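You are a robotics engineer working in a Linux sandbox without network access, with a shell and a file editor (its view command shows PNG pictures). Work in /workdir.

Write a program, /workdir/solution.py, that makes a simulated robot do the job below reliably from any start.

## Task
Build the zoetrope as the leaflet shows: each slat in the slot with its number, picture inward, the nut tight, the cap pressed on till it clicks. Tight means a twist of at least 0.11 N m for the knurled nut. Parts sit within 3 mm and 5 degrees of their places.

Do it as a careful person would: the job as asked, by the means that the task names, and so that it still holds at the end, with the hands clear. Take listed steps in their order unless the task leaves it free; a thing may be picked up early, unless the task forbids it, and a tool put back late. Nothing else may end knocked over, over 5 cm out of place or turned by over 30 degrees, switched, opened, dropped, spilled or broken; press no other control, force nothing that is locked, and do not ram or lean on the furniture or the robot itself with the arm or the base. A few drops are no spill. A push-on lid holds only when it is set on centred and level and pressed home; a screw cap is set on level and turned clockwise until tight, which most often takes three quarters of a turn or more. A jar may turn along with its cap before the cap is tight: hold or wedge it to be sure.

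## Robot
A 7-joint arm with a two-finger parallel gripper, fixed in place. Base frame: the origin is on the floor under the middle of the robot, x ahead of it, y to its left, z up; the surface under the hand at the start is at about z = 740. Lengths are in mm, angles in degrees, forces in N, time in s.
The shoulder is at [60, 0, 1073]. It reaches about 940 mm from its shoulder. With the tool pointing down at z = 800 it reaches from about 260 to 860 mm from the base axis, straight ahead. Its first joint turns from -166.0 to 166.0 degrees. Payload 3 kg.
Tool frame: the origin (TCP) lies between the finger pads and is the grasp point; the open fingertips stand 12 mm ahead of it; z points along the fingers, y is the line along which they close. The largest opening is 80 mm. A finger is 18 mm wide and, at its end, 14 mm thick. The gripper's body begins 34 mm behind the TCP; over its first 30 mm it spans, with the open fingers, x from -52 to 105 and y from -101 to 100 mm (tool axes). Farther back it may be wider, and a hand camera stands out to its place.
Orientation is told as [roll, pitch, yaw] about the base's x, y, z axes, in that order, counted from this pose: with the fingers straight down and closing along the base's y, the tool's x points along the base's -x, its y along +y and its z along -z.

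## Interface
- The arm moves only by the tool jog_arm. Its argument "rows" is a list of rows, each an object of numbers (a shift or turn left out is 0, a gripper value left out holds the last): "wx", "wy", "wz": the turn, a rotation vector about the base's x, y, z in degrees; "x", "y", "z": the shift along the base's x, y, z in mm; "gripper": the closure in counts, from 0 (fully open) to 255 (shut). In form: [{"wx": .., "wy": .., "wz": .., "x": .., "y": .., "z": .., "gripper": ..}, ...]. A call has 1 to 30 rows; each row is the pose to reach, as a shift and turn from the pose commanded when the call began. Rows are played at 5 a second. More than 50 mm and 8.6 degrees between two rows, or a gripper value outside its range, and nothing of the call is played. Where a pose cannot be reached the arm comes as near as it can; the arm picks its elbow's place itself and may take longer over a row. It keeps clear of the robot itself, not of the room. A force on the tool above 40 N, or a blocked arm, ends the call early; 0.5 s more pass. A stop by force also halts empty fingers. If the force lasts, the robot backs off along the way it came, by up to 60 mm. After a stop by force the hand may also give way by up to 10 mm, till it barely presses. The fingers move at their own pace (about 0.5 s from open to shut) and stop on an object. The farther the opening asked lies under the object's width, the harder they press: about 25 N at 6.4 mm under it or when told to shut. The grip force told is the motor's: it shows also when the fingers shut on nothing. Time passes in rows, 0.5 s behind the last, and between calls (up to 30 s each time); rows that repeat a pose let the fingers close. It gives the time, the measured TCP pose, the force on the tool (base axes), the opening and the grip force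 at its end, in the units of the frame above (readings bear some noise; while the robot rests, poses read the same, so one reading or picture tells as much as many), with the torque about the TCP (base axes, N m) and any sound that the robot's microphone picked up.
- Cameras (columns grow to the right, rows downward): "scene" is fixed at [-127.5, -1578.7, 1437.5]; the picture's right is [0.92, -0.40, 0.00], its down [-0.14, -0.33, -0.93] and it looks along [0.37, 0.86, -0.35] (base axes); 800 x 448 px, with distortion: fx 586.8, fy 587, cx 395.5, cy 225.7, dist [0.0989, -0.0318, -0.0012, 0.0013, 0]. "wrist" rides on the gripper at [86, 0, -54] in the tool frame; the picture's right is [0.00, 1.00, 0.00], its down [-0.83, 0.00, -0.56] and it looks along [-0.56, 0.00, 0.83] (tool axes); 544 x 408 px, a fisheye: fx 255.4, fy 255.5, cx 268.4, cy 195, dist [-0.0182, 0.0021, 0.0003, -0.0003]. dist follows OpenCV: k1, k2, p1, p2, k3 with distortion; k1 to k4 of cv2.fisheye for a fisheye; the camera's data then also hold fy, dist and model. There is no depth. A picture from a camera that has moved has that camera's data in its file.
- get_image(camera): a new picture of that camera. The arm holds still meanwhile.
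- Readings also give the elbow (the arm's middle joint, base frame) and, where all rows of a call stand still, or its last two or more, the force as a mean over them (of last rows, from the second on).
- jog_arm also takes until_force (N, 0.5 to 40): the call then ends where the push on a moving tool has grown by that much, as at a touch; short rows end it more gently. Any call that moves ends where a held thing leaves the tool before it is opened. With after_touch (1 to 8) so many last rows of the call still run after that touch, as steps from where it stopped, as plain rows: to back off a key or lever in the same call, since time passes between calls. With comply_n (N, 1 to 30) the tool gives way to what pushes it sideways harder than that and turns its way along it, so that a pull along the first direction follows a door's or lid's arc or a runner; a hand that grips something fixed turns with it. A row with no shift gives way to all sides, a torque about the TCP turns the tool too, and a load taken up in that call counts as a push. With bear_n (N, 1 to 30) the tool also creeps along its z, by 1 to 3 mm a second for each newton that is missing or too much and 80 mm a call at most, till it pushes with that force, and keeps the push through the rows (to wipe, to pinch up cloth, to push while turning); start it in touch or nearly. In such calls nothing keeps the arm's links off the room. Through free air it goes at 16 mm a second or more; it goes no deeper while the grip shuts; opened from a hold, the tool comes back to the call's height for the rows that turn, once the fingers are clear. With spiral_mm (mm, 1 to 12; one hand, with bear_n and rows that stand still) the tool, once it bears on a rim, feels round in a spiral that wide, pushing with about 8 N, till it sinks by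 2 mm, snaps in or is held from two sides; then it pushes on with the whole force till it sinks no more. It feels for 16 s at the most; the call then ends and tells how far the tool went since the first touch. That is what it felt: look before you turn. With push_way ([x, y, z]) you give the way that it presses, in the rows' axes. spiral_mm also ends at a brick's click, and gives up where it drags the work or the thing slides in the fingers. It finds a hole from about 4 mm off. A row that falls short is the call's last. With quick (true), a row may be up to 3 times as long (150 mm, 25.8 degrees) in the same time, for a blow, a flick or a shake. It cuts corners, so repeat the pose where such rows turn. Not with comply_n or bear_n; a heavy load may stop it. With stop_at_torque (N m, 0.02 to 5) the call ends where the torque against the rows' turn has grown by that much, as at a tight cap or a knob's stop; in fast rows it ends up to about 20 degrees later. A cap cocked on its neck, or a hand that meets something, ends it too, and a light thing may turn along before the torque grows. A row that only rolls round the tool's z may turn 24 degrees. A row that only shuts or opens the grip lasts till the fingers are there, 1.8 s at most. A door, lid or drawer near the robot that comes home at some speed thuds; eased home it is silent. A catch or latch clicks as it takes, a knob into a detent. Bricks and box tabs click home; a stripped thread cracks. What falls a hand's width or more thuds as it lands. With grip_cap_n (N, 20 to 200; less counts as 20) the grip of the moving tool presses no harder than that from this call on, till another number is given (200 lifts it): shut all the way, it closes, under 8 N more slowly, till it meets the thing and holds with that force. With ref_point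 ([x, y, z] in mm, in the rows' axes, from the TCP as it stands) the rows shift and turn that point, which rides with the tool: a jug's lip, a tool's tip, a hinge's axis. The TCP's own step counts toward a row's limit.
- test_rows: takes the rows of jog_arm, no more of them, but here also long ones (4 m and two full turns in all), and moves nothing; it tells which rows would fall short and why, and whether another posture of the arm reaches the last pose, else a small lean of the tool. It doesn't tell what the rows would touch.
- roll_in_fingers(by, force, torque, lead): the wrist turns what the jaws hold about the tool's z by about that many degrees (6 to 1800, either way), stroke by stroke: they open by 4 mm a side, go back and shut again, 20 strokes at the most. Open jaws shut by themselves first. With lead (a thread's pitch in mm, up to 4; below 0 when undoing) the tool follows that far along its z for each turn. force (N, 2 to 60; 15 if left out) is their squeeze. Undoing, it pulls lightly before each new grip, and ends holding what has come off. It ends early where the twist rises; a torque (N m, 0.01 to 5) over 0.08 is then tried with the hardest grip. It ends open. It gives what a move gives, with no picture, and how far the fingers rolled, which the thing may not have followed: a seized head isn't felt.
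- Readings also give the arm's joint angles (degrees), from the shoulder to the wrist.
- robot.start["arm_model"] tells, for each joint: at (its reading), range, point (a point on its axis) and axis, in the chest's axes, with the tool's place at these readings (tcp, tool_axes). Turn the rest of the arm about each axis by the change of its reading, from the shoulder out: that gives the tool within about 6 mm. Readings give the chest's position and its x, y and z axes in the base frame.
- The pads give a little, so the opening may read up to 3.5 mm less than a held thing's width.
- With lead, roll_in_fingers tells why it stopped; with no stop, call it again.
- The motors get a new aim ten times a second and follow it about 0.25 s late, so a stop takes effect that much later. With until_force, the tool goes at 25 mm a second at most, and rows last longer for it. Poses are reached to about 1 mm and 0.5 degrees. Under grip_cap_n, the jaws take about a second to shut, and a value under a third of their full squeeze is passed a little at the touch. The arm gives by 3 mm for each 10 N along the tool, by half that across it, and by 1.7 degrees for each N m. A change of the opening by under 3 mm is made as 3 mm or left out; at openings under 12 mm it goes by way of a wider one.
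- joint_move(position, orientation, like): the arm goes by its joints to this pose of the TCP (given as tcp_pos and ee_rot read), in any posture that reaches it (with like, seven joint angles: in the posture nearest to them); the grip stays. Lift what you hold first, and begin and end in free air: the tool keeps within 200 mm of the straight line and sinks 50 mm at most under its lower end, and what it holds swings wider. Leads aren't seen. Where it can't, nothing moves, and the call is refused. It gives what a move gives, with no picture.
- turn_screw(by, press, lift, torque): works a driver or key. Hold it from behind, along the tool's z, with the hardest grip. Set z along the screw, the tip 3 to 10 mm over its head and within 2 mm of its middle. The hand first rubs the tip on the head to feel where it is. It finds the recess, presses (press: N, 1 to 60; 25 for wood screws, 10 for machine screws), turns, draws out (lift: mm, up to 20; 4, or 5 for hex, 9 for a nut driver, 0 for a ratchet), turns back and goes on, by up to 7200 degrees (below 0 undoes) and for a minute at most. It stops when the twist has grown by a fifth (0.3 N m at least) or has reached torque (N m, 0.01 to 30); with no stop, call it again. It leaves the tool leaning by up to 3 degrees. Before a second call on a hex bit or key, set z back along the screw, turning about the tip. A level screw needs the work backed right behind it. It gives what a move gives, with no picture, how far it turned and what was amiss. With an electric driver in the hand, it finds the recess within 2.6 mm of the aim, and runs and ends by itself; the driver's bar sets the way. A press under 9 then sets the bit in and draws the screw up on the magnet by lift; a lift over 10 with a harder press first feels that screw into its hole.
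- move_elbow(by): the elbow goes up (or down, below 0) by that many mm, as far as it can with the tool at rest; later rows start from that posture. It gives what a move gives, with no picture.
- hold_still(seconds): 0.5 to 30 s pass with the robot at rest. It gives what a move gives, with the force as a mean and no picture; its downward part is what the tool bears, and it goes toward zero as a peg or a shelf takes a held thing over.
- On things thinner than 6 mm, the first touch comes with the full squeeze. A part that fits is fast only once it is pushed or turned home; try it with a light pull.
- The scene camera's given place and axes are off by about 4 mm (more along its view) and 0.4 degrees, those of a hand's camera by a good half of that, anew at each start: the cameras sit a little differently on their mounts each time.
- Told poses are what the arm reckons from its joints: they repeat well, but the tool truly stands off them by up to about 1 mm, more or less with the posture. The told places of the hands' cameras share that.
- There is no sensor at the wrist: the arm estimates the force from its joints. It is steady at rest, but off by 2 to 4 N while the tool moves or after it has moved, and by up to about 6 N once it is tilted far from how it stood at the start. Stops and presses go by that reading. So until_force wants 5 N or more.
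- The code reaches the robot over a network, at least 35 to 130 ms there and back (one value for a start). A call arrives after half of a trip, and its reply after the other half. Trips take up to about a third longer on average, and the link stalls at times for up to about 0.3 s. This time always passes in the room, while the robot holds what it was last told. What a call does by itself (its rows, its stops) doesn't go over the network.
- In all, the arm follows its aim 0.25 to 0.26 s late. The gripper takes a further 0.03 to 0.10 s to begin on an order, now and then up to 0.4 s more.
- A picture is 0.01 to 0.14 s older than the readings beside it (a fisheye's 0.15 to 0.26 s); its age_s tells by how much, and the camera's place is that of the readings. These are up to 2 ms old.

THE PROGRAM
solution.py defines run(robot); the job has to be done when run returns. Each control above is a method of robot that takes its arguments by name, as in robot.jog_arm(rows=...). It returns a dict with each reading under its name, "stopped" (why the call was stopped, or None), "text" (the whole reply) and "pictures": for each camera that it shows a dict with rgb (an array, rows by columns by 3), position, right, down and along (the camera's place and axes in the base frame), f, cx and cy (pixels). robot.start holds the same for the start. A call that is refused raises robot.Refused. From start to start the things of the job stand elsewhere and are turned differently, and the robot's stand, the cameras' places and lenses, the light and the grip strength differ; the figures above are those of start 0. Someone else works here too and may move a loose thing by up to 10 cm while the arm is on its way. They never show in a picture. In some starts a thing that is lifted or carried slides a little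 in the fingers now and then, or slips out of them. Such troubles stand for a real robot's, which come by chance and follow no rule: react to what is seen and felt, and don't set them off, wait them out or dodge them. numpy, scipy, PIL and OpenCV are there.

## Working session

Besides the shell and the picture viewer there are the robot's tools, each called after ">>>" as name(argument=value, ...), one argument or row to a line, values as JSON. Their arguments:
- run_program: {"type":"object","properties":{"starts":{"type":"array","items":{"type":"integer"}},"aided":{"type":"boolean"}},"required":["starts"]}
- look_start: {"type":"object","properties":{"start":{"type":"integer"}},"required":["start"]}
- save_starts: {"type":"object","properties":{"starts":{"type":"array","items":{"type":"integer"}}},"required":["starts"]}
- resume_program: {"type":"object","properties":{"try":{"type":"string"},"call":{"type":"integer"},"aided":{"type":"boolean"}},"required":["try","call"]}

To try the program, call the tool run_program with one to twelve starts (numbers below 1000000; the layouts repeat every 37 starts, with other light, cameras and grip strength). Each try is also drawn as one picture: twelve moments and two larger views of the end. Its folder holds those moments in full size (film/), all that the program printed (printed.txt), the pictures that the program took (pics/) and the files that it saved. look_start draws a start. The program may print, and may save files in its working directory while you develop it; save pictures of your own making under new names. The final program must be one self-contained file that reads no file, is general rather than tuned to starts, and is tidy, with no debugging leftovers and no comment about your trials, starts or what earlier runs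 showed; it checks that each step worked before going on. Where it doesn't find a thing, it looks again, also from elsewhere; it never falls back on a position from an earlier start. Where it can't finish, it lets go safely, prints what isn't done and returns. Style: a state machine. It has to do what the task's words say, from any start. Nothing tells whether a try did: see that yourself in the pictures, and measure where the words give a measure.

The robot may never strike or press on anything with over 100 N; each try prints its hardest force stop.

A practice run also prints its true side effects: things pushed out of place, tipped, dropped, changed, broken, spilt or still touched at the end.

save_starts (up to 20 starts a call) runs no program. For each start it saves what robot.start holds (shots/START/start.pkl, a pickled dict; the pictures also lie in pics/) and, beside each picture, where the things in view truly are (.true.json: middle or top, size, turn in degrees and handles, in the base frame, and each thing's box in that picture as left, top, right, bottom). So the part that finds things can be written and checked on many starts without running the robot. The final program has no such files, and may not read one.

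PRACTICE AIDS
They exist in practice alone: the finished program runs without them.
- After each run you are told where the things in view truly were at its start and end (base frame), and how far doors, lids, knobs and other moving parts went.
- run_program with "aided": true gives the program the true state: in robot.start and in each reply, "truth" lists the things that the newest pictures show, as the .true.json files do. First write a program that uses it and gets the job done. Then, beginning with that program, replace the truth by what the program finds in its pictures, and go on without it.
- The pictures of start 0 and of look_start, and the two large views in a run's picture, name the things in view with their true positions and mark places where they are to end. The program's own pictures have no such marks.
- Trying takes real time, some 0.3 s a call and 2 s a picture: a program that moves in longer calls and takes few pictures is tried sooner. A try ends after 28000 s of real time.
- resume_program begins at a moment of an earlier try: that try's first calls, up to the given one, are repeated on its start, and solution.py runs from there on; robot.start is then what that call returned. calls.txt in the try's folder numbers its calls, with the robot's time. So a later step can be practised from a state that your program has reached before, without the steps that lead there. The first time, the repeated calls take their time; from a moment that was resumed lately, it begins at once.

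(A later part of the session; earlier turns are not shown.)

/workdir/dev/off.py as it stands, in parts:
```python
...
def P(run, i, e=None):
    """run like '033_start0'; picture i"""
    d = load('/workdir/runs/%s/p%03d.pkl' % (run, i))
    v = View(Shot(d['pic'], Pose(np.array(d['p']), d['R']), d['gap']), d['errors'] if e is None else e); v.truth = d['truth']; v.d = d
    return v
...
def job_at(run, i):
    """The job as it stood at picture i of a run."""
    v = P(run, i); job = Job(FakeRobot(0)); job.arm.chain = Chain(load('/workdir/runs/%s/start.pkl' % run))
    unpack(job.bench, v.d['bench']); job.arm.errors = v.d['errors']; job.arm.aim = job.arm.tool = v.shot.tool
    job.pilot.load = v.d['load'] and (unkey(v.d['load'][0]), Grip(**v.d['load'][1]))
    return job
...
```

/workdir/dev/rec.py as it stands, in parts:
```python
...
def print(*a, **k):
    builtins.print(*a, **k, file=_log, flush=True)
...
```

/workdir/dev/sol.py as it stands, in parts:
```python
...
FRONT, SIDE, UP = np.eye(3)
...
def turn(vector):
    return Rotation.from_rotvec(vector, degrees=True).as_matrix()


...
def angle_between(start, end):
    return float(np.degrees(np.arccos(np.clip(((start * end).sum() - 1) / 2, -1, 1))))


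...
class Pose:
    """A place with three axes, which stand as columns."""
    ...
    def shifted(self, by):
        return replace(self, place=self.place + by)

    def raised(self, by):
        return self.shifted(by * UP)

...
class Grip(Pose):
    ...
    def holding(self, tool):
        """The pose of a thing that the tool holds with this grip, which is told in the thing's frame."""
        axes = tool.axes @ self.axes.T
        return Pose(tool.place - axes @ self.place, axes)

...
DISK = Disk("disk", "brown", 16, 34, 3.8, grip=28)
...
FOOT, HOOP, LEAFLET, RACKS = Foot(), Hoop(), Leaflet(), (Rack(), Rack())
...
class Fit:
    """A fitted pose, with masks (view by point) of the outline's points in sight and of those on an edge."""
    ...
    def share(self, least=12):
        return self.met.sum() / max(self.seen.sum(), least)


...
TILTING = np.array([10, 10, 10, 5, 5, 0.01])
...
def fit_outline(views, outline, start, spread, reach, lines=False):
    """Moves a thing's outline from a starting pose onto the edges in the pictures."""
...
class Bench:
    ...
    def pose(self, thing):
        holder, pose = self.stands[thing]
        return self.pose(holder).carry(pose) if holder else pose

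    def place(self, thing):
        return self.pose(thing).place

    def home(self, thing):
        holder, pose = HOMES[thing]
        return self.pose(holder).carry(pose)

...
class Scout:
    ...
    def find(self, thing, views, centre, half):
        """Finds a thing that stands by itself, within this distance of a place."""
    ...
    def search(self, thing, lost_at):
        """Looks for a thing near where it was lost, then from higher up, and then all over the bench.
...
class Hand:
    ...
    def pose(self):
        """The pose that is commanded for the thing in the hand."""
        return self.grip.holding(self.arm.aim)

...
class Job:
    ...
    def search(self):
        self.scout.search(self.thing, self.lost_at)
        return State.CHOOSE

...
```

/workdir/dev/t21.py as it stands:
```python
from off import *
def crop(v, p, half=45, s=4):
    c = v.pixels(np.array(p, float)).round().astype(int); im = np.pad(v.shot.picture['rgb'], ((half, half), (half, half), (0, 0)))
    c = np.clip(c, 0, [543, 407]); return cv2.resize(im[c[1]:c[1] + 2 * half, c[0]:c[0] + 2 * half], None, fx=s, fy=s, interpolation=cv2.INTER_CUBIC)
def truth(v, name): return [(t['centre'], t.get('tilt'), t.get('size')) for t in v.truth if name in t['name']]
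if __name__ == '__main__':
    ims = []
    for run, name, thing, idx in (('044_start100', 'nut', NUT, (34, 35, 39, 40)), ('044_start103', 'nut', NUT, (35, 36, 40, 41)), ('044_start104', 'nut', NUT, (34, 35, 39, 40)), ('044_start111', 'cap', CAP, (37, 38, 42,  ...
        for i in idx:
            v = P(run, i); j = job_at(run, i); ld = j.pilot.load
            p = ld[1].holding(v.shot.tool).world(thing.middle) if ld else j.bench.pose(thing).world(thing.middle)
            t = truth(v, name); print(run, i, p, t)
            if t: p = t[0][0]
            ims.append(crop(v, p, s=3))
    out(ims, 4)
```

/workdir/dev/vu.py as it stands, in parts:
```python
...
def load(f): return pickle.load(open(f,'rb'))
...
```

```bash
cd /workdir; cat dev/rec.py; cat dev/t43.py; cat dev/off.py; cat dev/sm.sh dev/lg.sh build.sh
```

```text
# ---- dev only
import pickle, time, traceback, builtins, os
np.set_printoptions(precision=1, suppress=True, linewidth=220)
_log = open('log.txt', 'a')
def print(*a, **k):
    builtins.print(*a, **k, file=_log, flush=True)
class Rec:
    count = 0; truth = []; calls = 0; own = 0; budget = 1500; job = None; skip = False
class OutOfBudget(BaseException): pass
class Proxy:
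    """Counts calls, logs stops and sounds."""
    def __init__(self, robot): self._r = robot; self.start = robot.start; self.Refused = robot.Refused
    def __getattr__(self, name):
        def call(**k):
            Rec.calls += 1; Rec.own += 1
            if Rec.own > Rec.budget: raise OutOfBudget()
            try: o = getattr(self._r, name)(**k)
            except self._r.Refused as e:
                print('   ! refused', Rec.calls, name, str(e)[:200], {a: np.round(b).tolist() for a, b in k.items() if a != 'rows'}); raise
            text = o.get('text', '')
            heard = [l for l in text.split('\n') if 'heard' in l]
            if heard or (o.get('stopped') and ('until_force' not in k or 'left' in o['stopped'])) or 'hold nothing' in text or 'out of reach' in text:
                print('   !', Rec.calls, name, 't=%.0f' % o['t'], o['tcp_pos'], o['finger_gap'], (o.get('stopped') or '')[:150], [h[-80:] for h in heard], o['wrist_force'][2], 'reach' * ('out of reach' in text))
            return o
        return call
THINGS = (*ORDER, FOOT, LEAFLET, *RACKS)
def key(t): return None if t is None else THINGS.index(t)
def unkey(k): return None if k is None else THINGS[k]
def pack(b):
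    return dict(table=b.table, wood=b.wood, free_spots=b.free_spots, away=[key(t) for t in b.away], done=[key(t) for t in b.done], postponed=[key(t) for t in b.postponed],
                stands={key(t): (key(h), h.slots.index(p) if h and p in h.slots else (p.place, p.axes)) for t, (h, p) in b.stands.items()})
def unpack(b, d):
    b.table, b.wood, b.free_spots = d['table'], d['wood'], d['free_spots']
    b.away, b.done = {unkey(k) for k in d['away']}, [unkey(k) for k in d['done']]
    b.postponed = {unkey(k) for k in d.get('postponed', [])}
    b.stands = {unkey(t): (unkey(h), unkey(h).slots[p] if isinstance(p, int) else Pose(*p)) for t, (h, p) in d['stands'].items()}
def _rec_look(self):
    self.settle()
    o = self.robot.get_image(camera="wrist")
    Rec.truth = o.get('truth', [])
    pic = o['pictures']['wrist']; job = Rec.job; load = job.pilot.load
    pickle.dump(dict(pic=pic, p=self.tool.place, R=self.tool.axes, gap=self.gap, errors=self.errors, truth=Rec.truth, bench=pack(job.bench), call=Rec.calls,
                     load=load and (key(load[0]), load[1].__dict__)), open('p%03d.pkl' % Rec.count, 'wb'))
    Rec.count += 1
    if load and Rec.truth:
        thing, grip = load; pose = grip.holding(self.tool); mid = pose.world(thing.box[0, 5] / 2 * UP)
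        t = min(tr(thing.name.split()[0]), key=lambda t: np.linalg.norm(t['centre'] - mid), default=None)
        if t:
            off = (t['centre'] - mid) @ self.tool.axes
            if abs(off).max() > 2.2 or t.get('tilt', 0) > 1: print('   HAND', thing.name, 'p', Rec.count - 1, 'off', off, 'tilt', t.get('tilt'), 'gap', self.gap)
    return View(Shot(pic, self.tool, self.gap), self.errors)
Arm.look = _rec_look
def tr(name):
    return [t for t in Rec.truth if name in t['name']]
def dump_state(job):
    load = job.pilot.load
    pickle.dump(dict(bench=pack(job.bench), errors=job.arm.errors, thing=key(job.thing), load=load and (key(load[0]), load[1].__dict__), lost_at=job.lost_at,
                     aim=(job.arm.aim.place, job.arm.aim.axes), dragged=[job.dragged[r] for r in RACKS], upright=job.slats_upright), open('state_%04d.pkl' % Rec.calls, 'wb'))
def resume(robot, run, call):
    d = pickle.load(open('/workdir/runs/%s/state_%04d.pkl' % (run, call), 'rb'))
    first = pickle.load(open('/workdir/runs/%s/start.pkl' % run, 'rb'))
    p = Proxy(robot); p.start = {**first, **{k: v for k, v in robot.start.items() if k != 'arm_model'}}
    job = Rec.job = Job(p); unpack(job.bench, d['bench']); job.arm.errors = d['errors']; job.thing = unkey(d['thing']); job.lost_at = d['lost_at']
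    job.pilot.load = d['load'] and (unkey(d['load'][0]), Grip(**d['load'][1])); job.arm.aim = Pose(*d['aim']); job.dragged = dict(zip(RACKS, d['dragged'])); job.slats_upright = d.get('upright', False)
    Rec.calls = call; pickle.dump(first, open('start.pkl', 'wb'))
    return job
def fresh(robot):
    pickle.dump({k: v for k, v in robot.start.items() if k not in ('pictures', 'truth')}, open('start.pkl', 'wb'))
    Rec.job = Job(Proxy(robot))
    return Rec.job
_step = Job.step
def step(self, state):
    dump_state(self)
    if state in (State.RECOVER, State.SEARCH, State.GIVE_UP, State.POSTPONE): print('  TROUBLE', self.trouble)
    if state is not State.CHOOSE: print('%s %s t=%.0f p=%d c=%d' % (state.name, self.thing and self.thing.name, self.arm.reply['t'], Rec.count, Rec.calls))
    t0 = time.process_time()
    r = _step(self, state)
    if time.process_time() - t0 > 6: print('   slow', state.name, round(time.process_time() - t0))
    return r
Job.step = step
_sink = Hand.sink
def sink(self, mouth, depth, force):
    r = _sink(self, mouth, depth, force)
    if r != depth: print('   sink %.1f of %.1f' % (r, depth), mouth.place, self.arm.reply['wrist_force'])
    return r
Hand.sink = sink
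_ml = Job.measure_leans
def ml(self):
    r = _ml(self); print('   leans', np.array(list(r[0].values())), 'p', Rec.count)
    if HOOP in self.bench.done:
        fit = fit_outline(r[1], HOOP.outline, self.bench.home(HOOP).raised(2), TILTING, 7)
        print('   hoop', fit.pose.place - self.bench.home(HOOP).place, 'tilt %.1f share %.2f' % (fit.pose.tilt, fit.share()))
    return r
Job.measure_leans = ml
_take = Hand.take
def take(self, thing, pose, grip):
    if grip.axes[2, 2] > -0.999 or grip.cost > 15: print('   grip', thing.name, 'tilt %.0f cost %.0f w %.0f' % (180 - grip.tilt, grip.cost, grip.width), grip.true)
    return _take(self, thing, pose, grip)
Hand.take = take
def versus(thing, pose):
    mid = pose.world(thing.middle); t = min(tr(thing.name.split()[0]), key=lambda t: np.linalg.norm(t['centre'] - mid), default=None)
    return '%s tilt %.0f' % (mid.round(), pose.tilt) + (' true tilt %s err %s' % (t.get('tilt'), (mid - t['centre']).round()) if t else '')
_best = Hunt.best
def best(self, guesses, seeds, *a):
    r = _best(self, guesses, seeds, *a); print('   hunt p%d' % Rec.count, ' '.join('%.2f' % v[0] for v in r), versus(self.thing, r[0][1])); return r
Hunt.best = best
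_ef = Bench.enter_fallen
def ef(self, thing, pose):
    _ef(self, thing, pose); print('   FOUND', thing.name, self.holder(thing) and self.holder(thing).name, versus(thing, self.pose(thing)))
Bench.enter_fallen = ef
_mh = Scout.measure_held
def mh(self, spin):
    thing, a = self.pilot.load; _mh(self, spin); b = self.pilot.load[1]; tool = self.arm.tool
    print('   held', (b.holding(tool).place - a.holding(tool).place) @ tool.axes, 'turn %.1f' % angle_between(a.axes, b.axes), versus(thing, b.holding(tool)))
Scout.measure_held = mh
_gu = Job.give_up
def gu(self):
    # dev: go on past a slat that is lost, to see more of the job
    if Rec.skip and self.thing in SLATS and self.thing not in self.bench.done and not self.hand.thing and self.count('skip') < 4:
        print('   SKIP', self.thing.name, [(t['centre'], t['yaw'], t['tilt']) for t in tr('slat') if t.get('tilt', 0) > 5])
        self.bench.done.append(self.thing); self.bench.away.add(self.thing); return State.CHOOSE
    return _gu(self)
Job.give_up = gu
def guarded(f):
    try: f()
    except OutOfBudget: print('OUT OF BUDGET')
    except Exception: print(traceback.format_exc())
    print('END calls', Rec.calls, 'done', len(Rec.job.bench.done))
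def run(robot):
    guarded(fresh(robot).run)
_wr = Hand.wring
def wr(self, twist):
    seen = []; _settle = self.arm.settle
    def settle(*a): _settle(*a); seen.append(round(float(self.arm.moment[2]), 2))
    self.arm.settle = settle
    try: r = _wr(self, twist)
    finally: del self.arm.settle
    print('   twist', r, seen, 'grip', self.arm.reply['grasp_force']); return r
Hand.wring = wr
_cf = Hunt.confirm
def cf(self, guess):
    r = _cf(self, guess); print('   confirm %.2f' % r[0], versus(self.thing, r[1])); return r
Hunt.confirm = cf
_fs = Planner.free_spot
def fs(self, thing, grip):
    r = _fs(self, thing, grip)
    if r: print('   down at', r.place.round(), 'tool tilt %.0f thing tilt %.0f' % (180 - r.tilt, grip.holding(r).tilt))
    return r
Planner.free_spot = fs
from t21 import *
import re
R=[]
for f in sorted(glob.glob('/workdir/runs/05[2-7]*/log.txt')):
    run=f.split('/')[-2]; L=open(f).read().split('\n')
    for k,l in enumerate(L):
        if not l.startswith('SEAT_HOOP'): continue
        i=int(re.search(r' p=(\d+)',l)[1]); nx=[m for m in L[k+1:k+8] if not m.startswith('   ')]
        if not nx or not nx[0].startswith('INSPECT'): continue
        o=[]
        for ii in (i,i+1):
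            v=P(run,ii); j=job_at(run,ii); drum=j.bench.pose(DISK)
            fd=fit_outline([v], posed(Slat.head, *DISK.slots), drum, TURNING, 5)
            hp=j.pilot.load[1].holding(v.shot.tool); fh=fit_outline([v], HOOP.outline, hp, TILTING, 7)
            o.append((fd.pose.place-drum.place)[:2]); s2='drum %s %.2f corr %s %.1f sh %.2f'%(o[-1].round(1), fd.share(), (fh.pose.place-hp.place).round(1), angle_between(fh.pose.axes,hp.axes), fh.share())
        vs=[P(run,i+2),P(run,i+3)]; j=job_at(run,i+3); old=j.bench.place(DISK); j.scout.find(DISK, vs, j.bench.place(DISK), 20); home=j.bench.home(HOOP)
        fit = fit_outline(vs, HOOP.outline, home.raised(2), TILTING, 7); e=(fit.pose.place-home.place)[:2]
        rad=heading(bearing_of(v.shot.tool.place-home.place)); loc=np.array([e@rad[:2], e@np.cross(UP,rad)[:2]])
        R.append(np.r_[e,o[0],o[1],loc,(j.bench.place(DISK)-old)[:2]])
        print(run[-3:], 'final', e.round(1), 'loc', loc.round(1), s2, 'moved', R[-1][-2:].round(1))
R=np.array(R); print(R.mean(0), R.std(0)); print((R[:,:2]+R[:,4:6]).std(0), (R[:,:2]+R[:,2:4]).std(0), (R[:,:2]+R[:,-2:]).std(0))
import sys, os, builtins; sys.path.insert(0,'/workdir/dev')
os.chdir('/workdir/tmp')
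exec(open('/workdir/dev/sol.py').read() + open('/workdir/dev/rec.py').read().split('def _rec_look')[0])
print = builtins.print
from vu import load, save, mont, plane
import glob
np.set_printoptions(precision=2, suppress=True, linewidth=170)
def S(f):
    d = load(f); return Shot(d['pic'], Pose(np.array(d['p']), d['R']), d['gap'])
def draw(v, outline=None, fit=None, i=0, s=1.5, crop=None, pose=None, im=None):
    if im is None: im = cv2.resize(v.shot.picture['rgb'], None, fx=s, fy=s, interpolation=cv2.INTER_CUBIC)
    if outline is None: return im
    pose = pose or fit.pose
    pts, _, shows = outline(pose.local(v.origin))
    Q = (v.pixels(pose.world(pts)) + .5) * s - .5
    for p, a, g in zip(Q, fit.seen[i] if fit else shows, fit.met[i] if fit else shows):
        if a: cv2.circle(im, tuple(p.round().astype(int)), 1, (0, 255, 0) if g else (0, 0, 255), -1)
    if crop:
        c = Q.mean(0).astype(int); im = np.pad(im, ((crop, crop), (crop, crop), (0, 0)))[max(c[1], 0):c[1] + 2 * crop, max(c[0], 0):c[0] + 2 * crop]
    return im
def out(ims, cols, f='a'): save('/workdir/tmp/%s.png' % f, mont(ims, cols))
T = load('/workdir/data/T.pkl')
def true(s, n):
    k = [k for k in T[s] if n in k]
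    return T[s][k[0]] if k else []
def surv(s):
    f = '/workdir/data/%d/cal.pkl' % s
    e, t = load(f) if os.path.exists(f) else (np.zeros(9), 740.0)
    return [View(S(f), e) for f in ['/workdir/data/%d/s%d.pkl' % (s, k) for k in range(11)] if os.path.exists(f)], t
def P(run, i, e=None):
    """run like '033_start0'; picture i"""
    d = load('/workdir/runs/%s/p%03d.pkl' % (run, i))
    v = View(Shot(d['pic'], Pose(np.array(d['p']), d['R']), d['gap']), d['errors'] if e is None else e); v.truth = d['truth']; v.d = d
    return v
class FakeRobot:
    def __init__(self, s): self.start = load('/workdir/shots/%d/start.pkl' % (s % 37))
def job_at(run, i):
    """The job as it stood at picture i of a run."""
    v = P(run, i); job = Job(FakeRobot(0)); job.arm.chain = Chain(load('/workdir/runs/%s/start.pkl' % run))
    unpack(job.bench, v.d['bench']); job.arm.errors = v.d['errors']; job.arm.aim = job.arm.tool = v.shot.tool
    job.pilot.load = v.d['load'] and (unkey(v.d['load'][0]), Grip(**v.d['load'][1]))
    return job
def layout(s):
    job = Job(FakeRobot(s)); unpack(job.bench, load('/workdir/data/%d/bench2.pkl' % s)); return job
#!/bin/bash
# one line per start of a run
for d in /workdir/runs/$1_start*; do echo "$(basename $d): $(grep -c TROUBLE $d/log.txt) tr; $(grep leans $d/log.txt | tail -1 | tr -d '[]' | awk '{m=0; for(i=2;i<NF-1;i++){v=$i<0?-$i:$i; if(v>m)m=v}; printf "lean<=%.1f", m}'); $(tail -2 $d/log.txt | tr '\n' '|' | cut -c1-200)"; done
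#!/bin/bash
# short view of a run's logs
for d in /workdir/runs/$1_start${2:-*}; do echo "== $(basename $d)"; grep -v '^FETCH\|^SEAT_SLAT\|^THREAD\|^TIGHTEN\|^PRESS\|^SURVEY\|^STRAIGHTEN\|slow \|heard: snap\|rose to the torque\|sink 1[78]\.. of 24\|sink [678]\.. of 12\|^RECOVER\|^SEAT_HOOP\|^INSPECT\|   grip \|twist\|HAND\|leans' $d/log.txt | sed 's/; the commanded pose is now the measured one//' | uniq | cut -c1-${3:-170}; grep leans $d/log.txt | tail -1; done
#!/bin/bash
# usage: build.sh [extra dev file...]  -> solution.py
cd /workdir; cat src/*.py "$@" > solution.py; cat src/*.py > dev/sol.py
```

```bash
cd /workdir; cat src/30_arm.py src/75_pilot.py src/70_bench.py
```

```text
# ---------------------------------------------------------------- the arm

class Chain:
    """The arm's kinematics, from the model that the robot tells at the start."""

    def __init__(self, start):
        model = start["arm_model"]
        chest = Pose(np.array(start["chest position"], float), np.array(start["chest axes"], float).T)
        self.rest = np.array(model["at"], float)
        self.limits = np.array(model["range"], float)
        self.points = chest.world(np.array(model["point"], float))
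        self.axes = unit(np.array(model["axis"], float) @ chest.axes.T)
        self.tool = chest.carry(Pose(np.array(model["tcp"], float), np.array(model["tool_axes"], float).T))
        self.shoulder = self.points[1]
        self.cross = np.array([np.cross(np.eye(3), axis) for axis in self.axes])

    def forward(self, joints):
        """The tool's pose, and each joint's point and axis."""
        spin, shift = np.eye(3), np.zeros(3)
        points, axes = np.empty((7, 3)), np.empty((7, 3))
        for i, a in enumerate(np.radians(joints - self.rest)):
            points[i], axes[i] = spin @ self.points[i] + shift, spin @ self.axes[i]
            k = self.cross[i]
            spin = spin @ (np.eye(3) + np.sin(a) * k + (1 - np.cos(a)) * k @ k)
            shift = points[i] - spin @ self.points[i]
        return Pose(spin @ self.tool.place + shift, spin @ self.tool.axes), points, axes

    def azimuth(self, point):
        return bearing_of(point - self.shoulder)

    def polar(self, reach, azimuth, z):
        return at(self.shoulder + reach * heading(azimuth), z)

    def spans(self, pose):
        """Whether the wrist of this pose lies within the stretched arm's length."""
        x, y, z = pose.local(self.shoulder) + 207 * UP
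        return np.hypot(z, np.hypot(x, y) - 88) < 717.5

    def solve(self, pose, near=None):
        """Elbow-up joint angles for a pose, or None if it is out of reach."""
        if not self.spans(pose):
            return None
        if near is None:
            azimuth = self.azimuth(pose.world(-207 * UP))
            near = [azimuth, 20, 0, 110, 0, 45, wrap(azimuth - bearing_of(pose.axes[:, 1]) + 135) - 45]
        joints = np.array(near, float)
        for _ in range(40):
            tool, points, pivots = self.forward(joints)
            miss = np.r_[pose.place - tool.place, 200 * np.radians(turn_between(tool.axes, pose.axes)),
                         -30 * np.radians(joints[2])]
            if np.linalg.norm(miss[:6]) < 0.3 and abs(miss[6]) < 3:
                break
            slope = np.vstack([np.cross(pivots, tool.place - points).T, 200 * pivots.T, 30 * np.eye(7)[2]])
            step = np.degrees(np.linalg.solve(slope.T @ slope + 20 * np.eye(7), slope.T @ miss))
            joints += step * min(1.0, 25 / (np.abs(step).max() + 1e-9))
            joints[3] = max(joints[3], 33.0)
        else:
            return None
        margin = np.array([50, 4, 4, 1, 4, 4, 5])
        inside = (joints > self.limits[:, 0] + margin) & (joints < self.limits[:, 1] - margin)
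        return joints if inside.all() else None


class Arm:
    """Moves in absolute poses: tool is the pose last read, aim the pose last commanded."""

    def __init__(self, robot):
        self.robot = robot
        self.chain = Chain(robot.start)
        self.errors = np.zeros(9)
        self.heard = ""
        self._note(robot.start)
        self.aim = self.tool

    def _note(self, reply):
        roll, lean, yaw = reply["ee_rot"]
        self.reply = reply
        self.tool = Pose(np.array(reply["tcp_pos"], float), tool_axes(yaw, lean, roll))
        self.joints = np.array(reply["joint angles"], float)
        self.moment = np.array(reply["moment"], float)
        self.gap = float(reply["finger_gap"])
        self.heard += "".join(line for line in reply.get("text", "").splitlines() if line.startswith("heard"))
        return reply

    @property
    def heard_click(self):
        return "snap" in self.heard or "click" in self.heard

    def _ask(self, control, **arguments):
        try:
            return self._note(getattr(self.robot, control)(**arguments))
        except self.robot.Refused as refusal:
            raise Setback(f"{control} was refused: {refusal}") from refusal

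    def call(self, control, **arguments):
        """A control that leaves the commanded pose where the tool ends up."""
        self._ask(control, **arguments)
        self.aim = self.tool
        return self.reply

    def play(self, poses, opening=None, **options):
        """Plays poses as rows; tells whether all of them were reached."""
        for first in range(0, len(poses), 30):
            rows = []
            for pose in poses[first:first + 30]:
                values = np.r_[pose.place - self.aim.place, turn_between(self.aim.axes, pose.axes)]
                rows.append(dict(zip(("x", "y", "z", "wx", "wy", "wz"), map(float, values))))
                if opening is not None:
                    rows[-1]["gripper"] = int(round(255 * (1 - min(opening, 80) / 80)))
            reply = self._ask("jog_arm", rows=rows, **options)
            if reply["stopped"] or "out of reach" in reply["text"]:
                self.aim = self.tool
                return False
            self.aim = Pose(pose.place, pose.axes)
        return True

    def follow(self, poses, opening=None):
        """Plays poses through which nothing should be in the way."""
        if not self.play(poses, opening):
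            raise Setback(f"a move ended early: {self.reply['stopped'] or 'out of reach'}")

    def rows_to(self, goal, step=25.0, swing=6.0, rest=0):
        """A straight way, of at most step mm and swing degrees a row, with rows of rest at its end."""
        shift, spin = goal.place - self.aim.place, turn_between(self.aim.axes, goal.axes)
        count = int(max(1, np.ceil(np.linalg.norm(shift) / step), np.ceil(np.linalg.norm(spin) / swing)))
        shares = [i / count for i in range(1, count + 1)] + [1.0] * rest
        return [Pose(self.aim.place + s * shift, turn(s * spin) @ self.aim.axes) for s in shares]

    def line(self, goal, opening=None, **pace):
        self.follow(self.rows_to(goal, **pace), opening)

    def lift(self, by, **pace):
        self.line(self.aim.raised(by), **pace)

    def feel(self, goal, force, step=2.0):
        """Goes towards a pose; tells whether it met something on the way."""
        return not self.play(self.rows_to(goal, step=step), until_force=force)

    def wipe(self, goal, force):
        """Slides over to a pose while bearing down on what the fingers touch."""
        rows = self.rows_to(replace(goal, place=at(goal.place, self.aim.place[2])), step=6, swing=4)
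        self.play(rows, bear_n=force, push_way=[0, 0, -1])
        self.aim = self.tool

    def fingers(self, opening, rows=3):
        self.play([self.aim] * rows, opening)

    def swing_to(self, goal, joints):
        """A move by the joints, which also sets the elbow right; where that is refused, rows go the same way."""
        angles = Rotation.from_matrix(goal.axes @ TOOL_DOWN).as_euler("xyz", degrees=True)
        try:
            self.call("joint_move", position=goal.place.tolist(), orientation=angles.tolist(), like=joints.tolist())
        except Setback:
            for passed in np.linspace(self.joints, joints, int(np.abs(joints - self.joints).max() / 12) + 2)[1:-1]:
                self.line(self.chain.forward(passed)[0])
            self.line(goal, rest=1)
        if self.reply["stopped"] or np.linalg.norm(self.tool.place - goal.place) > 6:
            raise Setback(f"a swing ended early: {self.reply['stopped'] or 'out of reach'}")
        self.aim = Pose(goal.place, goal.axes)

    def settle(self, seconds=0.5):
        self._ask("hold_still", seconds=seconds)

    def look(self):
        self.settle()
        picture = self.robot.get_image(camera="wrist")["pictures"]["wrist"]
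        return View(Shot(picture, self.tool, self.gap), self.errors)


# ---------------------------------------------------------------- moving clear of things

class Pilot:
    """Chooses poses that the arm reaches with room to spare, and takes it there over the top of things.

    Its load is the thing in the hand with the grip on it, told in that thing's frame.
    """

    def __init__(self, arm, bench):
        self.arm, self.chain, self.bench = arm, arm.chain, bench
        self.load = None

    def room(self, grip, solids):
        """The hand's least distance from the bench and these points; the fingers may come nearer."""
        local = grip.local(solids[np.abs(solids - grip.place).max(1) < 220])
        local[:, 1] = abs(local[:, 1])
        return min(box_distance(local, HAND), 3 * box_distance(local, grip.fingers),
                   grip.place[2] - box_depth(HAND, grip.axes) - self.bench.table)

    def link_room(self, joints, solids):
        """The least distance of the wrist and the forearm from these points."""
        tool, points, pivots = self.chain.forward(joints)
        wrist = points[5]
        near = solids[solids[:, 2] > min(wrist[2], tool.place[2] + 100) - 100]
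        return min(cylinder_distance(near, tool.place, tool.axes[:, 2], -290, -105, 45),
                   cylinder_distance(near, wrist, pivots[5], -50, 135, 52),
                   cylinder_distance(near, wrist + 80 * pivots[5], pivots[4], -180, 0, 50),
                   cylinder_distance(near, wrist, pivots[4], -400, -100, 60),
                   wrist[2] - 70 - self.bench.table)

    def reaches(self, poses, solids=np.zeros((1, 3))):
        for pose in poses:
            joints = self.chain.solve(pose)
            if joints is None or self.link_room(joints, solids) < 5:
                return False
        return True

    def choose(self, grips, without=(), rises=(0,), least=4, accept=lambda grip: True):
        """The least disliked grip that has room and is in reach at all these rises; None if there is none."""
        solids, best = self.bench.solids(without), None
        for grip in sorted(grips, key=lambda grip: grip.cost):
            if best and grip.cost >= best.cost:
                break
            way = [grip.backed(rise) for rise in rises]
            if not all(map(self.chain.spans, way)):
                continue
            room = min(self.room(pose, solids) for pose in (*way, way[0].backed(45), way[0].backed(90)))
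            grip = grip.dearer(max(25 - room, 0) ** 2 / 8)
            if room > least and (not best or grip.cost < best.cost) and self.reaches(way, solids) and accept(grip):
                best = grip
        return best

    def within_reach(self, pose):
        """The nearest pose at this height and azimuth that the arm reaches; None if there is none."""
        inward = heading(self.chain.azimuth(pose.place)) * np.sign(550 - apart(pose.place, self.chain.shoulder))
        poses = (pose.shifted(by * inward) for by in range(0, 200, 10))
        return next((pose for pose in poses if self.chain.solve(pose) is not None), None)

    def aloft(self, pose):
        """The nearest pose within reach that is above everything; None if there is none."""
        return self.within_reach(pose.raised(max(0.0, self.clear_height(pose) - pose.place[2])))

    def _climb(self, pose, height):
        """Poses from here up to a height, straight above it as far as the arm's reach allows."""
        way = [pose]
        for z in np.linspace(pose.place[2], height, int(np.ceil((height - pose.place[2]) / 30)) + 1)[1:]:
            way.append(self.within_reach(way[-1].raised(z - way[-1].place[2])))
            if way[-1] is None:
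                return None
        return way

    def clear_height(self, tool):
        """The TCP's height at which the fingers and the load pass over everything but the leaflet."""
        drop = 14.0
        if self.load:
            thing, grip = self.load
            drop = max(drop, tool.place[2] - grip.holding(tool).world(thing.points)[:, 2].min())
        return self.bench.tallest() + drop + 16

    def _swing_is_clear(self, start, end, solids):
        for joints in np.linspace(start, end, int(np.abs(end - start).max() / 4) + 2):
            tool = self.chain.forward(joints)[0]
            room = min(self.room(Grip(tool.place, tool.axes), solids), self.link_room(joints, solids))
            if self.load:
                thing, grip = self.load
                room = min(room, box_distance(grip.holding(tool).local(solids), thing.box))
            if room < 12:
                return False
        return True

    def _route(self, goal):
        """The way up, the joints to swing through and the way down."""
        arm, solids = self.arm, self.bench.solids()
        solids = solids[solids[:, 2] > self.bench.table + 60]
        lowest = max(self.clear_height(arm.aim), self.clear_height(goal), arm.aim.place[2], goal.place[2])
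        for height, via in product(np.arange(lowest, max(1100, lowest + 50), 40), (False, True)):
            up, down = self._climb(arm.aim, height), self._climb(goal, height)
            end = self.chain.solve(down[-1]) if up and down else None
            if end is None:
                continue
            start = self.chain.solve(up[-1], arm.joints)
            stops = [arm.joints if start is None else start, end]
            if via:
                middle = (stops[0] + end) / 2
                stops.insert(1, np.r_[middle[0], -15, 0, 130, 0, 60, middle[6]])
            if all(self._swing_is_clear(a, b, solids) for a, b in zip(stops, stops[1:])):
                return up, stops, down[::-1]
        raise Setback("there is no clear way to the next pose")

    def travel(self, goal):
        """Goes up, swings across and comes down to a grip; empty fingers take its opening on the way."""
        arm = self.arm
        up, stops, down = self._route(goal)
        arm.follow(up[1:])
        if not self.load and abs(arm.gap - goal.opening) > 3:
            arm.fingers(goal.opening, 1)
        legs = [joints for a, b in zip(stops, stops[1:])
                for joints in np.linspace(a, b, int(abs(b[0] - a[0]) / 60) + 2)[1:]]
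        for joints in legs[:-1]:
            arm.swing_to(self.chain.forward(joints)[0], joints)
        arm.swing_to(down[0], legs[-1])
        arm.follow(down[1:])


# ---------------------------------------------------------------- what is known of the bench

class Bench:
    """Where everything was seen last: each thing's holder, if it has one, and its pose on that.

    Things that have been taken up or have gone missing since are away.
    """

    def __init__(self):
        self.table = 740.0
        self.wood = np.zeros(3)
        self.free_spots = np.zeros((0, 3))
        self.stands = {}
        self.away = set()
        self.done = []
        self.postponed = set()

    @property
    def left(self):
        """The things that are not in their places yet, in the leaflet's order but for postponed slats."""
        things = (thing for thing in ORDER if thing not in self.done)
        return sorted(things, key=lambda thing: (thing is HOOP, thing in self.postponed))

    @property
    def next(self):
        return next(iter(self.left), None)

    def knows(self, thing):
        return thing in self.stands and thing not in self.away

    def holder(self, thing):
        return self.stands[thing][0]

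    def pose(self, thing):
        holder, pose = self.stands[thing]
        return self.pose(holder).carry(pose) if holder else pose

    def place(self, thing):
        return self.pose(thing).place

    def home(self, thing):
        holder, pose = HOMES[thing]
        return self.pose(holder).carry(pose)

    def slats_in(self, holder):
        return [slat for slat in SLATS if self.knows(slat) and self.holder(slat) is holder]

    def filled(self, holder):
        return [self.stands[slat][1] for slat in self.slats_in(holder)]

    def free_slots(self, holder):
        """The empty slots of a holder, each either way round."""
        taken = self.filled(holder)
        free = (slot for slot in holder.slots if all(apart(slot.place, other.place) > 9 for other in taken))
        return [way for slot in free for way in (slot, slot.spun(180))]

    def ground(self, point):
        """The spot under a point, on the bench or on the disk's floor."""
        floor = self.pose(DISK).world(Disk.FLOOR * UP)
        on_disk = self.knows(DISK) and apart(point, floor) < Disk.SLOTS and point[2] > floor[2]
        return at(point, floor[2] if on_disk else self.table)

    def lies_askew(self, thing):
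        """Whether a thing is neither in a holder nor standing on the bench as it did at first."""
        holder, pose = self.stands[thing]
        return not holder and (thing in SLATS or pose.tilt > 1 or pose.place[2] > self.table + 1)

    def put(self, thing, holder, pose):
        self.stands[thing] = holder, pose
        self.away.discard(thing)
        if HOMES.get(thing) == (holder, pose) and thing not in self.done:
            self.done.append(thing)

    def mount(self, thing):
        self.put(thing, *HOMES[thing])

    def lose(self, thing):
        self.away.add(thing)
        self.done = [other for other in self.done if other is not thing]

    def enter(self, thing, pose):
        """Notes where a thing was seen; the disk on its spindle also tells where the foot is."""
        if thing is DISK and DISK in self.done:
            self.put(FOOT, None, upright(at(pose.place, self.table)))
            self.put(DISK, FOOT, HOMES[DISK][1].spun(pose.facing))
        else:
            self.put(thing, None, pose)

    def enter_fallen(self, thing, pose):
        """Notes a thing that may lie in any way; one that is all but in a slot, on the spindle or flat is set right."""
        self.lose(thing)
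        middle, lowest = pose.world(thing.middle), pose.world(thing.points)[:, 2].min()
        for holder in (DISK, *RACKS) if thing in SLATS else ():
            for slot in self.free_slots(holder):
                stand = self.pose(holder).carry(slot)
                if np.linalg.norm(stand.world(thing.middle) - middle) < 6 and angle_between(stand.axes, pose.axes) < 7:
                    return self.put(thing, holder, slot)
        if thing in (NUT, CAP) and apart(middle, self.place(FOOT)) < 4 and pose.tilt < 15:
            return self.put(thing, FOOT, upright((pose.place[2] - self.table) * UP))
        for up in (turn(rest)[2] for rest in thing.rests):
            if lowest < self.table + 3 and pose.axes[2] @ up > np.cos(np.radians(4)):
                error = Rotation.align_vectors(UP, pose.axes @ up)[0].as_matrix()
                pose = thing.lying(at(middle, self.table), error @ pose.axes)
        return self.put(thing, None, pose)

    def imagined(self, thing, pose):
        """The bench as it would be with a thing at another pose."""
        other = copy(self)
        other.stands, other.away, other.done = dict(self.stands), set(self.away), list(self.done)
        other.enter(thing, pose)
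        return other

    def before(self, thing):
        """The bench as it will be when this thing's turn has come."""
        later = self.imagined(FOOT, self.pose(FOOT))
        for earlier in ORDER[:ORDER.index(thing)]:
            if earlier not in (*self.done, *self.postponed):
                later.mount(earlier)
        return later

    def solids(self, without=()):
        """Points on everything but these things."""
        things = (thing for thing in self.stands if thing not in without and thing not in self.away)
        return np.concatenate([np.zeros((1, 3)), *(self.pose(thing).world(thing.points) for thing in things)])

    def tallest(self):
        """The height of the highest thing but the leaflet."""
        return max(self.table + Foot.SPINDLE, self.solids((LEAFLET,))[:, 2].max())

    def clearances(self):
        """How far each free spot is from all things, and from where the drum will be."""
        taken = np.r_[self.solids(), self.home(DISK).world(DISK.points)]
        return cKDTree(taken[:, :2]).query(self.free_spots[:, :2])[0]

    def mark_extent(self):
        """Notes the spots among the kit, where there is surely bench to set something down on."""
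        hull = cv2.convexHull(self.solids()[1:, :2].astype(np.float32))
        spots = level_grid(self.place(FOOT), self.table, 700, 20).reshape(-1, 3)
        self.free_spots = spots[[cv2.pointPolygonTest(hull, (x, y), True) > 35 for x, y, _ in spots]]
```

```bash
cd /workdir/dev; cat > t44.py <<'E'
from t21 import *
import re
for f in sorted(glob.glob('/workdir/runs/05[2-7]*/log.txt')):
    run=f.split('/')[-2]; L=open(f).read().split('\n')
    for k,l in enumerate(L):
        if not l.startswith('SEAT_HOOP'): continue
        i=int(re.search(r' p=(\d+)',l)[1]); nx=[m for m in L[k+1:k+8] if not m.startswith('   ')]
        if not nx or not nx[0].startswith('INSPECT'): continue
        s=''
        for ii in (i,i+1):
            v=P(run,ii); j=job_at(run,ii)
            hp=j.pilot.load[1].holding(v.shot.tool); fh=fit_outline([v], HOOP.outline, hp, TILTING, 7)
            f2=fit_outline([v], HOOP.outline, fh.pose, TILTING, 4)
            s+=' | corr %.1f %.1f sh %.2f again %.1f %.1f sh %.2f'%(np.linalg.norm(fh.pose.place-hp.place), angle_between(fh.pose.axes,hp.axes), fh.share(), np.linalg.norm(f2.pose.place-fh.pose.place), angle_between(fh.pose.axes,f2.pose.axes), f2.share())
        vs=[P(run,i+2),P(run,i+3)]; j=job_at(run,i+3); j.scout.find(DISK, vs, j.bench.place(DISK), 20); home=j.bench.home(HOOP)
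        fit = fit_outline(vs, HOOP.outline, home.raised(2), TILTING, 7); e=(fit.pose.place-home.place)
        th=[t['centre'] for v in vs for t in v.truth if 'hoop' in t['name']]; td=[t['centre'] for v in vs for t in v.truth if 'disk' in t['name'] or 'foot' in t['name']]
        print(run[-3:], e.round(1), 'true', (np.array(th[0])-td[0])[:2].round(1) if th and td else '-', s)
E
timeout 500 python3 t44.py
```

```text
112 [ 0.3 -0.3  0.2] true -  | corr 4.9 0.6 sh 0.95 again 0.0 0.0 sh 0.95 | corr 0.8 0.3 sh 0.98 again 0.0 0.0 sh 0.97
114 [ 0.1 -1.   0.1] true -  | corr 0.9 0.4 sh 0.97 again 0.0 0.0 sh 0.97 | corr 0.5 0.2 sh 0.98 again 0.0 0.0 sh 0.98
115 [0.1 0.5 0.6] true -  | corr 1.5 0.6 sh 0.96 again 0.0 0.0 sh 0.97 | corr 0.4 0.1 sh 0.99 again 0.0 0.0 sh 0.98
118 [ 0.6 -1.3  0.3] true [ 1. -1.]  | corr 4.2 0.6 sh 0.96 again 0.0 0.0 sh 0.96 | corr 0.9 0.3 sh 0.98 again 0.0 0.0 sh 0.98
120 [-0.   0.2 -0.1] true -  | corr 1.7 0.7 sh 0.69 again 0.3 0.2 sh 0.68 | corr 2.3 1.5 sh 0.70 again 0.1 0.0 sh 0.96
120 [-1.  1. -0.] true -  | corr 3.6 1.4 sh 0.55 again 0.3 0.2 sh 0.57 | corr 1.7 2.3 sh 0.96 again 0.0 0.0 sh 0.94
120 [ 0.6 -0.3  0.3] true -  | corr 2.2 1.2 sh 0.96 again 0.0 0.0 sh 0.95 | corr 0.4 0.2 sh 0.96 again 0.1 0.0 sh 0.96
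120 [ 0.9  1.4 -0.3] true -  | corr 2.9 1.4 sh 0.51 again 0.1 0.1 sh 0.56 | corr 0.7 0.3 sh 0.60 again 0.3 0.1 sh 0.58
120 [0.4 0.6 0.1] true -  | corr 2.5 1.3 sh 0.97 again 0.0 0.0 sh 0.97 | corr 0.9 0.1 sh 0.98 again 0.0 0.0 sh 0.98
120 [-0.8  2.2 -0. ] true -  | corr 3.6 0.9 sh 0.69 again 0.0 0.0 sh 0.69 | corr 1.3 1.3 sh 0.68 again 0.2 0.2 sh 0.72
121 [ 0.1 -1.  -0.3] true -  | corr 0.4 0.2 sh 0.95 again 0.0 0.0 sh 0.95 | corr 0.7 0.2 sh 0.92 again 0.0 0.0 sh 0.93
122 [-0.5 -0.7  0.1] true -  | corr 1.2 1.0 sh 0.60 again 0.0 0.1 sh 0.60 | corr 0.7 0.4 sh 0.55 again 0.1 0.2 sh 0.59
123 [-0.8 -0.7  0.6] true -  | corr 1.4 0.2 sh 0.98 again 0.0 0.0 sh 0.98 | corr 0.7 0.1 sh 0.98 again 0.0 0.0 sh 0.98
124 [0.6 0.3 0.3] true -  | corr 4.5 1.2 sh 0.92 again 0.0 0.0 sh 0.94 | corr 0.8 0.1 sh 0.95 again 0.0 0.0 sh 0.95
124 [ 0.3 -0.3  0.2] true -  | corr 3.3 0.8 sh 0.95 again 0.0 0.0 sh 0.96 | corr 0.2 0.2 sh 0.94 again 0.0 0.0 sh 0.94
125 [-0.6  0.2  0.2] true -  | corr 1.2 0.6 sh 0.72 again 2.0 1.4 sh 0.97 | corr 2.7 3.6 sh 0.42 again 0.1 0.0 sh 0.39
126 [-0.6 -0.   0.4] true -  | corr 1.8 1.1 sh 0.94 again 0.0 0.0 sh 0.94 | corr 0.3 0.1 sh 0.97 again 0.0 0.0 sh 0.97
127 [-1.  -0.6  0.4] true -  | corr 5.7 0.7 sh 0.98 again 0.0 0.0 sh 0.98 | corr 0.7 0.1 sh 0.97 again 0.0 0.0 sh 0.97
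128 [-1.  -0.5  0.1] true [-1.  0.]  | corr 7.9 0.0 sh 0.99 again 0.0 0.0 sh 0.99 | corr 0.7 0.1 sh 0.96 again 0.0 0.0 sh 0.96
129 [-0.8  0.2  0.8] true -  | corr 1.0 0.9 sh 0.78 again 0.0 0.0 sh 0.78 | corr 0.5 0.2 sh 0.79 again 0.0 0.0 sh 0.80
130 [ 0.4 -1.2  0.4] true -  | corr 0.7 0.3 sh 0.97 again 0.0 0.0 sh 0.97 | corr 0.5 0.2 sh 0.91 again 0.0 0.0 sh 0.91
131 [ 0.8 -0.3  0.5] true -  | corr 0.9 0.3 sh 0.95 again 0.0 0.0 sh 0.95 | corr 0.6 0.0 sh 0.98 again 0.0 0.0 sh 0.98
132 [-1.2  0.5  0.3] true -  | corr 5.6 1.3 sh 0.93 again 0.0 0.0 sh 0.92 | corr 0.6 0.3 sh 0.97 again 0.0 0.0 sh 0.97
133 [-0.7 -0.5  0.7] true -  | corr 3.5 0.4 sh 0.96 again 0.0 0.0 sh 0.96 | corr 0.6 0.2 sh 0.97 again 0.0 0.0 sh 0.97
134 [-1.8  0.4  0. ] true -  | corr 4.4 1.8 sh 0.99 again 0.0 0.0 sh 0.99 | corr 0.9 0.2 sh 0.96 again 0.0 0.0 sh 0.96
134 [-0.5 -0.   0.2] true -  | corr 6.0 1.0 sh 0.96 again 0.0 0.0 sh 0.96 | corr 0.2 0.1 sh 0.95 again 0.0 0.0 sh 0.95
135 [-0.   0.4  0.1] true [1. 1.]  | corr 0.6 0.1 sh 0.95 again 0.0 0.0 sh 0.97 | corr 0.9 0.3 sh 0.98 again 0.0 0.0 sh 0.98
136 [-0.4  0.2  0.2] true -  | corr 2.6 1.4 sh 0.97 again 0.0 0.0 sh 0.99 | corr 0.4 0.2 sh 0.98 again 0.0 0.0 sh 0.99
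137 [-0.2 -0.3 -0. ] true -  | corr 5.4 0.3 sh 0.96 again 0.0 0.0 sh 0.96 | corr 0.8 0.1 sh 0.97 again 0.0 0.0 sh 0.97
138 [ 0.1 -1.1  0. ] true -  | corr 2.5 1.5 sh 0.95 again 0.0 0.0 sh 0.95 | corr 0.5 0.2 sh 0.97 again 0.0 0.0 sh 0.97
141 [ 0.5 -0.  -0.1] true -  | corr 0.8 0.2 sh 0.97 again 0.0 0.0 sh 0.97 | corr 1.1 0.1 sh 0.97 again 0.0 0.0 sh 0.97
142 [-0.8  0.2 -0.2] true -  | corr 5.4 2.1 sh 0.93 again 0.0 0.0 sh 0.93 | corr 1.1 0.3 sh 0.94 again 0.0 0.0 sh 0.93
143 [ 0.8 -0.3  0.7] true -  | corr 6.2 1.0 sh 0.96 again 0.0 0.0 sh 0.95 | corr 1.0 0.2 sh 1.00 again 0.0 0.0 sh 0.99
144 [-0.7 -0.4  0.6] true -  | corr 3.0 1.3 sh 0.96 again 0.0 0.0 sh 0.96 | corr 0.6 0.1 sh 0.98 again 0.0 0.0 sh 0.98
145 [-1.  -0.6  0.3] true -  | corr 0.7 0.1 sh 0.96 again 0.0 0.0 sh 0.96 | corr 0.7 0.1 sh 0.98 again 0.0 0.0 sh 0.98
146 [0.6 1.  0.1] true -  | corr 1.1 0.2 sh 0.98 again 0.0 0.0 sh 0.98 | corr 2.2 2.0 sh 0.55 again 0.1 0.0 sh 0.56
147 [-0.7  0.3  0.4] true -  | corr 2.8 1.3 sh 0.98 again 0.0 0.0 sh 0.98 | corr 0.6 0.2 sh 0.97 again 0.0 0.0 sh 0.97
148 [-0.3 -1.3  0.3] true -  | corr 5.0 1.3 sh 0.97 again 0.0 0.0 sh 0.97 | corr 0.2 0.1 sh 0.97 again 0.0 0.0 sh 0.97
149 [ 0.2 -0.1  0.3] true -  | corr 5.6 0.2 sh 0.78 again 2.0 1.3 sh 0.94 | corr 1.9 1.4 sh 0.97 again 0.0 0.0 sh 0.98
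150 [-0.6 -0.5 -0.2] true [-1. -1.]  | corr 5.5 1.1 sh 0.95 again 0.0 0.0 sh 0.95 | corr 0.8 0.1 sh 0.97 again 0.0 0.0 sh 0.97
151 [-0.1 -1.   0.2] true -  | corr 2.9 1.5 sh 0.98 again 0.0 0.0 sh 0.98 | corr 0.4 0.2 sh 0.98 again 0.0 0.0 sh 0.97
152 [0.1 2.  0.4] true -  | corr 1.2 0.4 sh 1.00 again 0.0 0.0 sh 1.00 | corr 0.6 0.3 sh 0.99 again 0.0 0.0 sh 0.99
152 [0.2 0.2 0.3] true -  | corr 4.2 1.1 sh 0.96 again 0.0 0.0 sh 0.96 | corr 0.9 0.1 sh 0.99 again 0.0 0.0 sh 0.99
153 [-0.2 -0.4  0.1] true -  | corr 0.7 0.5 sh 0.99 again 0.0 0.0 sh 0.98 | corr 0.1 0.2 sh 0.95 again 0.0 0.0 sh 0.95
154 [ 1.  -0.1  0.2] true -  | corr 1.0 0.3 sh 0.97 again 0.0 0.0 sh 0.96 | corr 0.9 0.3 sh 0.96 again 0.1 0.0 sh 0.96
155 [-0.3 -0.5  0.6] true -  | corr 5.1 0.4 sh 0.97 again 0.0 0.0 sh 0.98 | corr 0.7 0.1 sh 0.99 again 0.0 0.0 sh 0.99
156 [-1.3  1.6  0.6] true [-2.  3.]  | corr 7.5 2.2 sh 0.57 again 0.1 0.1 sh 0.58 | corr 2.1 1.5 sh 0.63 again 0.3 0.2 sh 0.60
157 [-1.9  0.3  0.4] true -  | corr 0.9 0.6 sh 0.89 again 0.0 0.0 sh 0.90 | corr 0.9 0.1 sh 0.94 again 0.0 0.0 sh 0.94
158 [ 0.6 -1.1  0.6] true -  | corr 3.1 1.1 sh 0.93 again 0.0 0.0 sh 0.92 | corr 0.1 0.2 sh 0.95 again 0.0 0.0 sh 0.94
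159 [ 0.4 -0.9  0.4] true -  | corr 6.1 0.7 sh 0.95 again 0.0 0.0 sh 0.95 | corr 0.6 0.2 sh 0.93 again 0.0 0.0 sh 0.94
```

```bash
cd /workdir/dev; cat > t45.py <<'E'
from t21 import *
import re
def multi(v, hp):
    tool=v.shot.tool
    fits=[]
    for tilt in (0*UP, 1.5*tool.axes[:,0], -1.5*tool.axes[:,0], 1.5*tool.axes[:,1], -1.5*tool.axes[:,1], 3*tool.axes[:,0], -3*tool.axes[:,0]):
        R=turn(tilt); s=Pose(tool.place+R@(hp.place-tool.place), R@hp.axes)
        fits.append(fit_outline([v], HOOP.outline, s, TILTING, 7))
    return fits
for f in sorted(glob.glob('/workdir/runs/05[2-7]*/log.txt')):
    run=f.split('/')[-2]; L=open(f).read().split('\n')
    for k,l in enumerate(L):
        if not l.startswith('SEAT_HOOP'): continue
        i=int(re.search(r' p=(\d+)',l)[1]); nx=[m for m in L[k+1:k+8] if not m.startswith('   ')]
        if not nx or not nx[0].startswith('INSPECT'): continue
        for ii in (i,i+1):
            v=P(run,ii); j=job_at(run,ii)
            hp=j.pilot.load[1].holding(v.shot.tool); fh=fit_outline([v], HOOP.outline, hp, TILTING, 7)
            if fh.share()<0.9:
                fs=multi(v,hp); b=max(fs,key=Fit.share)
                g=[fit_outline([v], HOOP.outline, fh.pose.shifted(d), TILTING, 3) for d in (2*UP,-2*UP,2*FRONT,-2*FRONT,2*SIDE,-2*SIDE)]; b2=max(g,key=Fit.share)
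                print(run, ii, np.array([x.share() for x in fs]), ((b.pose.place-fh.pose.place)@v.shot.tool.axes).round(1), np.array([x.share() for x in g]), ((b2.pose.place-fh.pose.place)@v.shot.tool.axes).round(1))
E
timeout 500 python3 t45.py
```

```text
052_start120 89 [0.69 0.93 0.67 0.69 0.93 0.93 0.51] [ 0.4 -0.3 -2.1] [0.94 0.69 0.69 0.69 0.68 0.69] [ 0.4 -0.3 -2.1]
052_start120 90 [0.7  0.96 0.4  0.7  0.96 0.96 0.52] [0.1 0.  0. ] [0.96 0.96 0.96 0.96 0.96 0.96] [0.1 0.  0. ]
052_start120 106 [0.55 0.95 0.54 0.55 0.55 0.6  0.36] [ 1.5 -1.1 -1.6] [0.95 0.53 0.54 0.55 0.55 0.54] [ 1.5 -1.1 -1.6]
052_start120 140 [0.51 0.95 0.54 0.53 0.51 0.54 0.41] [ 1.6 -1.4 -1.5] [0.95 0.7  0.54 0.56 0.56 0.55] [ 1.6 -1.4 -1.5]
052_start120 141 [0.6  0.94 0.44 0.59 0.6  0.95 0.63] [ 1.6 -1.5 -1.4] [0.95 0.78 0.61 0.59 0.58 0.6 ] [ 1.6 -1.5 -1.4]
052_start120 197 [0.69 0.93 0.47 0.68 0.94 0.93 0.49] [ 0.2 -0.3 -2. ] [0.94 0.55 0.69 0.7  0.69 0.69] [ 0.2 -0.3 -2. ]
052_start120 198 [0.68 0.96 0.41 0.7  0.55 0.96 0.58] [ 0.3 -0.3 -2. ] [0.96 0.71 0.72 0.72 0.72 0.72] [ 0.3 -0.3 -2. ]
052_start122 103 [0.6  0.61 0.59 0.59 0.6  0.96 0.6 ] [ 1.  -0.9 -6.7] [0.61 0.58 0.6  0.58 0.58 0.59] [-0.1 -0.1  0. ]
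052_start122 104 [0.55 0.59 0.57 0.59 0.54 0.91 0.55] [ 0.7 -0.7 -6.6] [0.56 0.57 0.58 0.59 0.57 0.59] [0.1 0.1 0. ]
053_start125 88 [0.72 0.98 0.5  0.54 0.98 0.97 0.5 ] [ 0.1 -0.3 -2. ] [0.98 0.72 0.72 0.72 0.72 0.72] [ 0.1 -0.3 -2. ]
053_start125 89 [0.42 0.98 0.52 0.6  0.98 0.98 0.45] [ 2.1  0.5 -5.3] [0.73 0.56 0.38 0.37 0.4  0.38] [ 1.9  0.8 -3.2]
053_start129 121 [0.78 1.   0.54 0.78 0.6  1.   0.51] [ 0.2 -0.3 -2. ] [1.   0.58 0.78 0.78 0.78 0.78] [ 0.2 -0.3 -2. ]
053_start129 122 [0.79 0.99 0.55 0.56 0.79 0.99 0.56] [ 0.3 -0.4 -2.1] [1.   0.61 0.8  0.8  0.8  0.8 ] [ 0.3 -0.4 -2.1]
054_start146 90 [0.55 1.   0.45 0.71 1.   0.71 0.56] [ 1.2 -1.3 -1.3] [0.99 0.75 0.56 0.57 0.57 0.56] [ 1.2 -1.3 -1.3]
057_start149 89 [0.78 0.62 0.93 0.64 0.93 0.56 0.93] [ 0.3  0.3 -2. ] [0.94 0.79 0.94 0.78 0.78 0.79] [ 0.3  0.3 -2. ]
057_start156 96 [0.57 0.61 0.58 0.56 0.61 0.94 0.34] [ 0.7 -1.5 -6.5] [0.6  0.53 0.57 0.58 0.53 0.57] [ 0.5 -1.3 -1.4]
057_start156 97 [0.63 0.62 0.53 0.54 0.61 0.97 0.47] [ 0.2 -0.3 -5.1] [0.63 0.61 0.61 0.62 0.62 0.61] [-0.1  0.2 -0.2]
057_start157 89 [0.89 0.89 0.5  0.89 0.89 0.71 0.47] [0. 0. 0.] [0.9  0.89 0.9  0.89 0.9  0.9 ] [ 0. -0. -0.]
```

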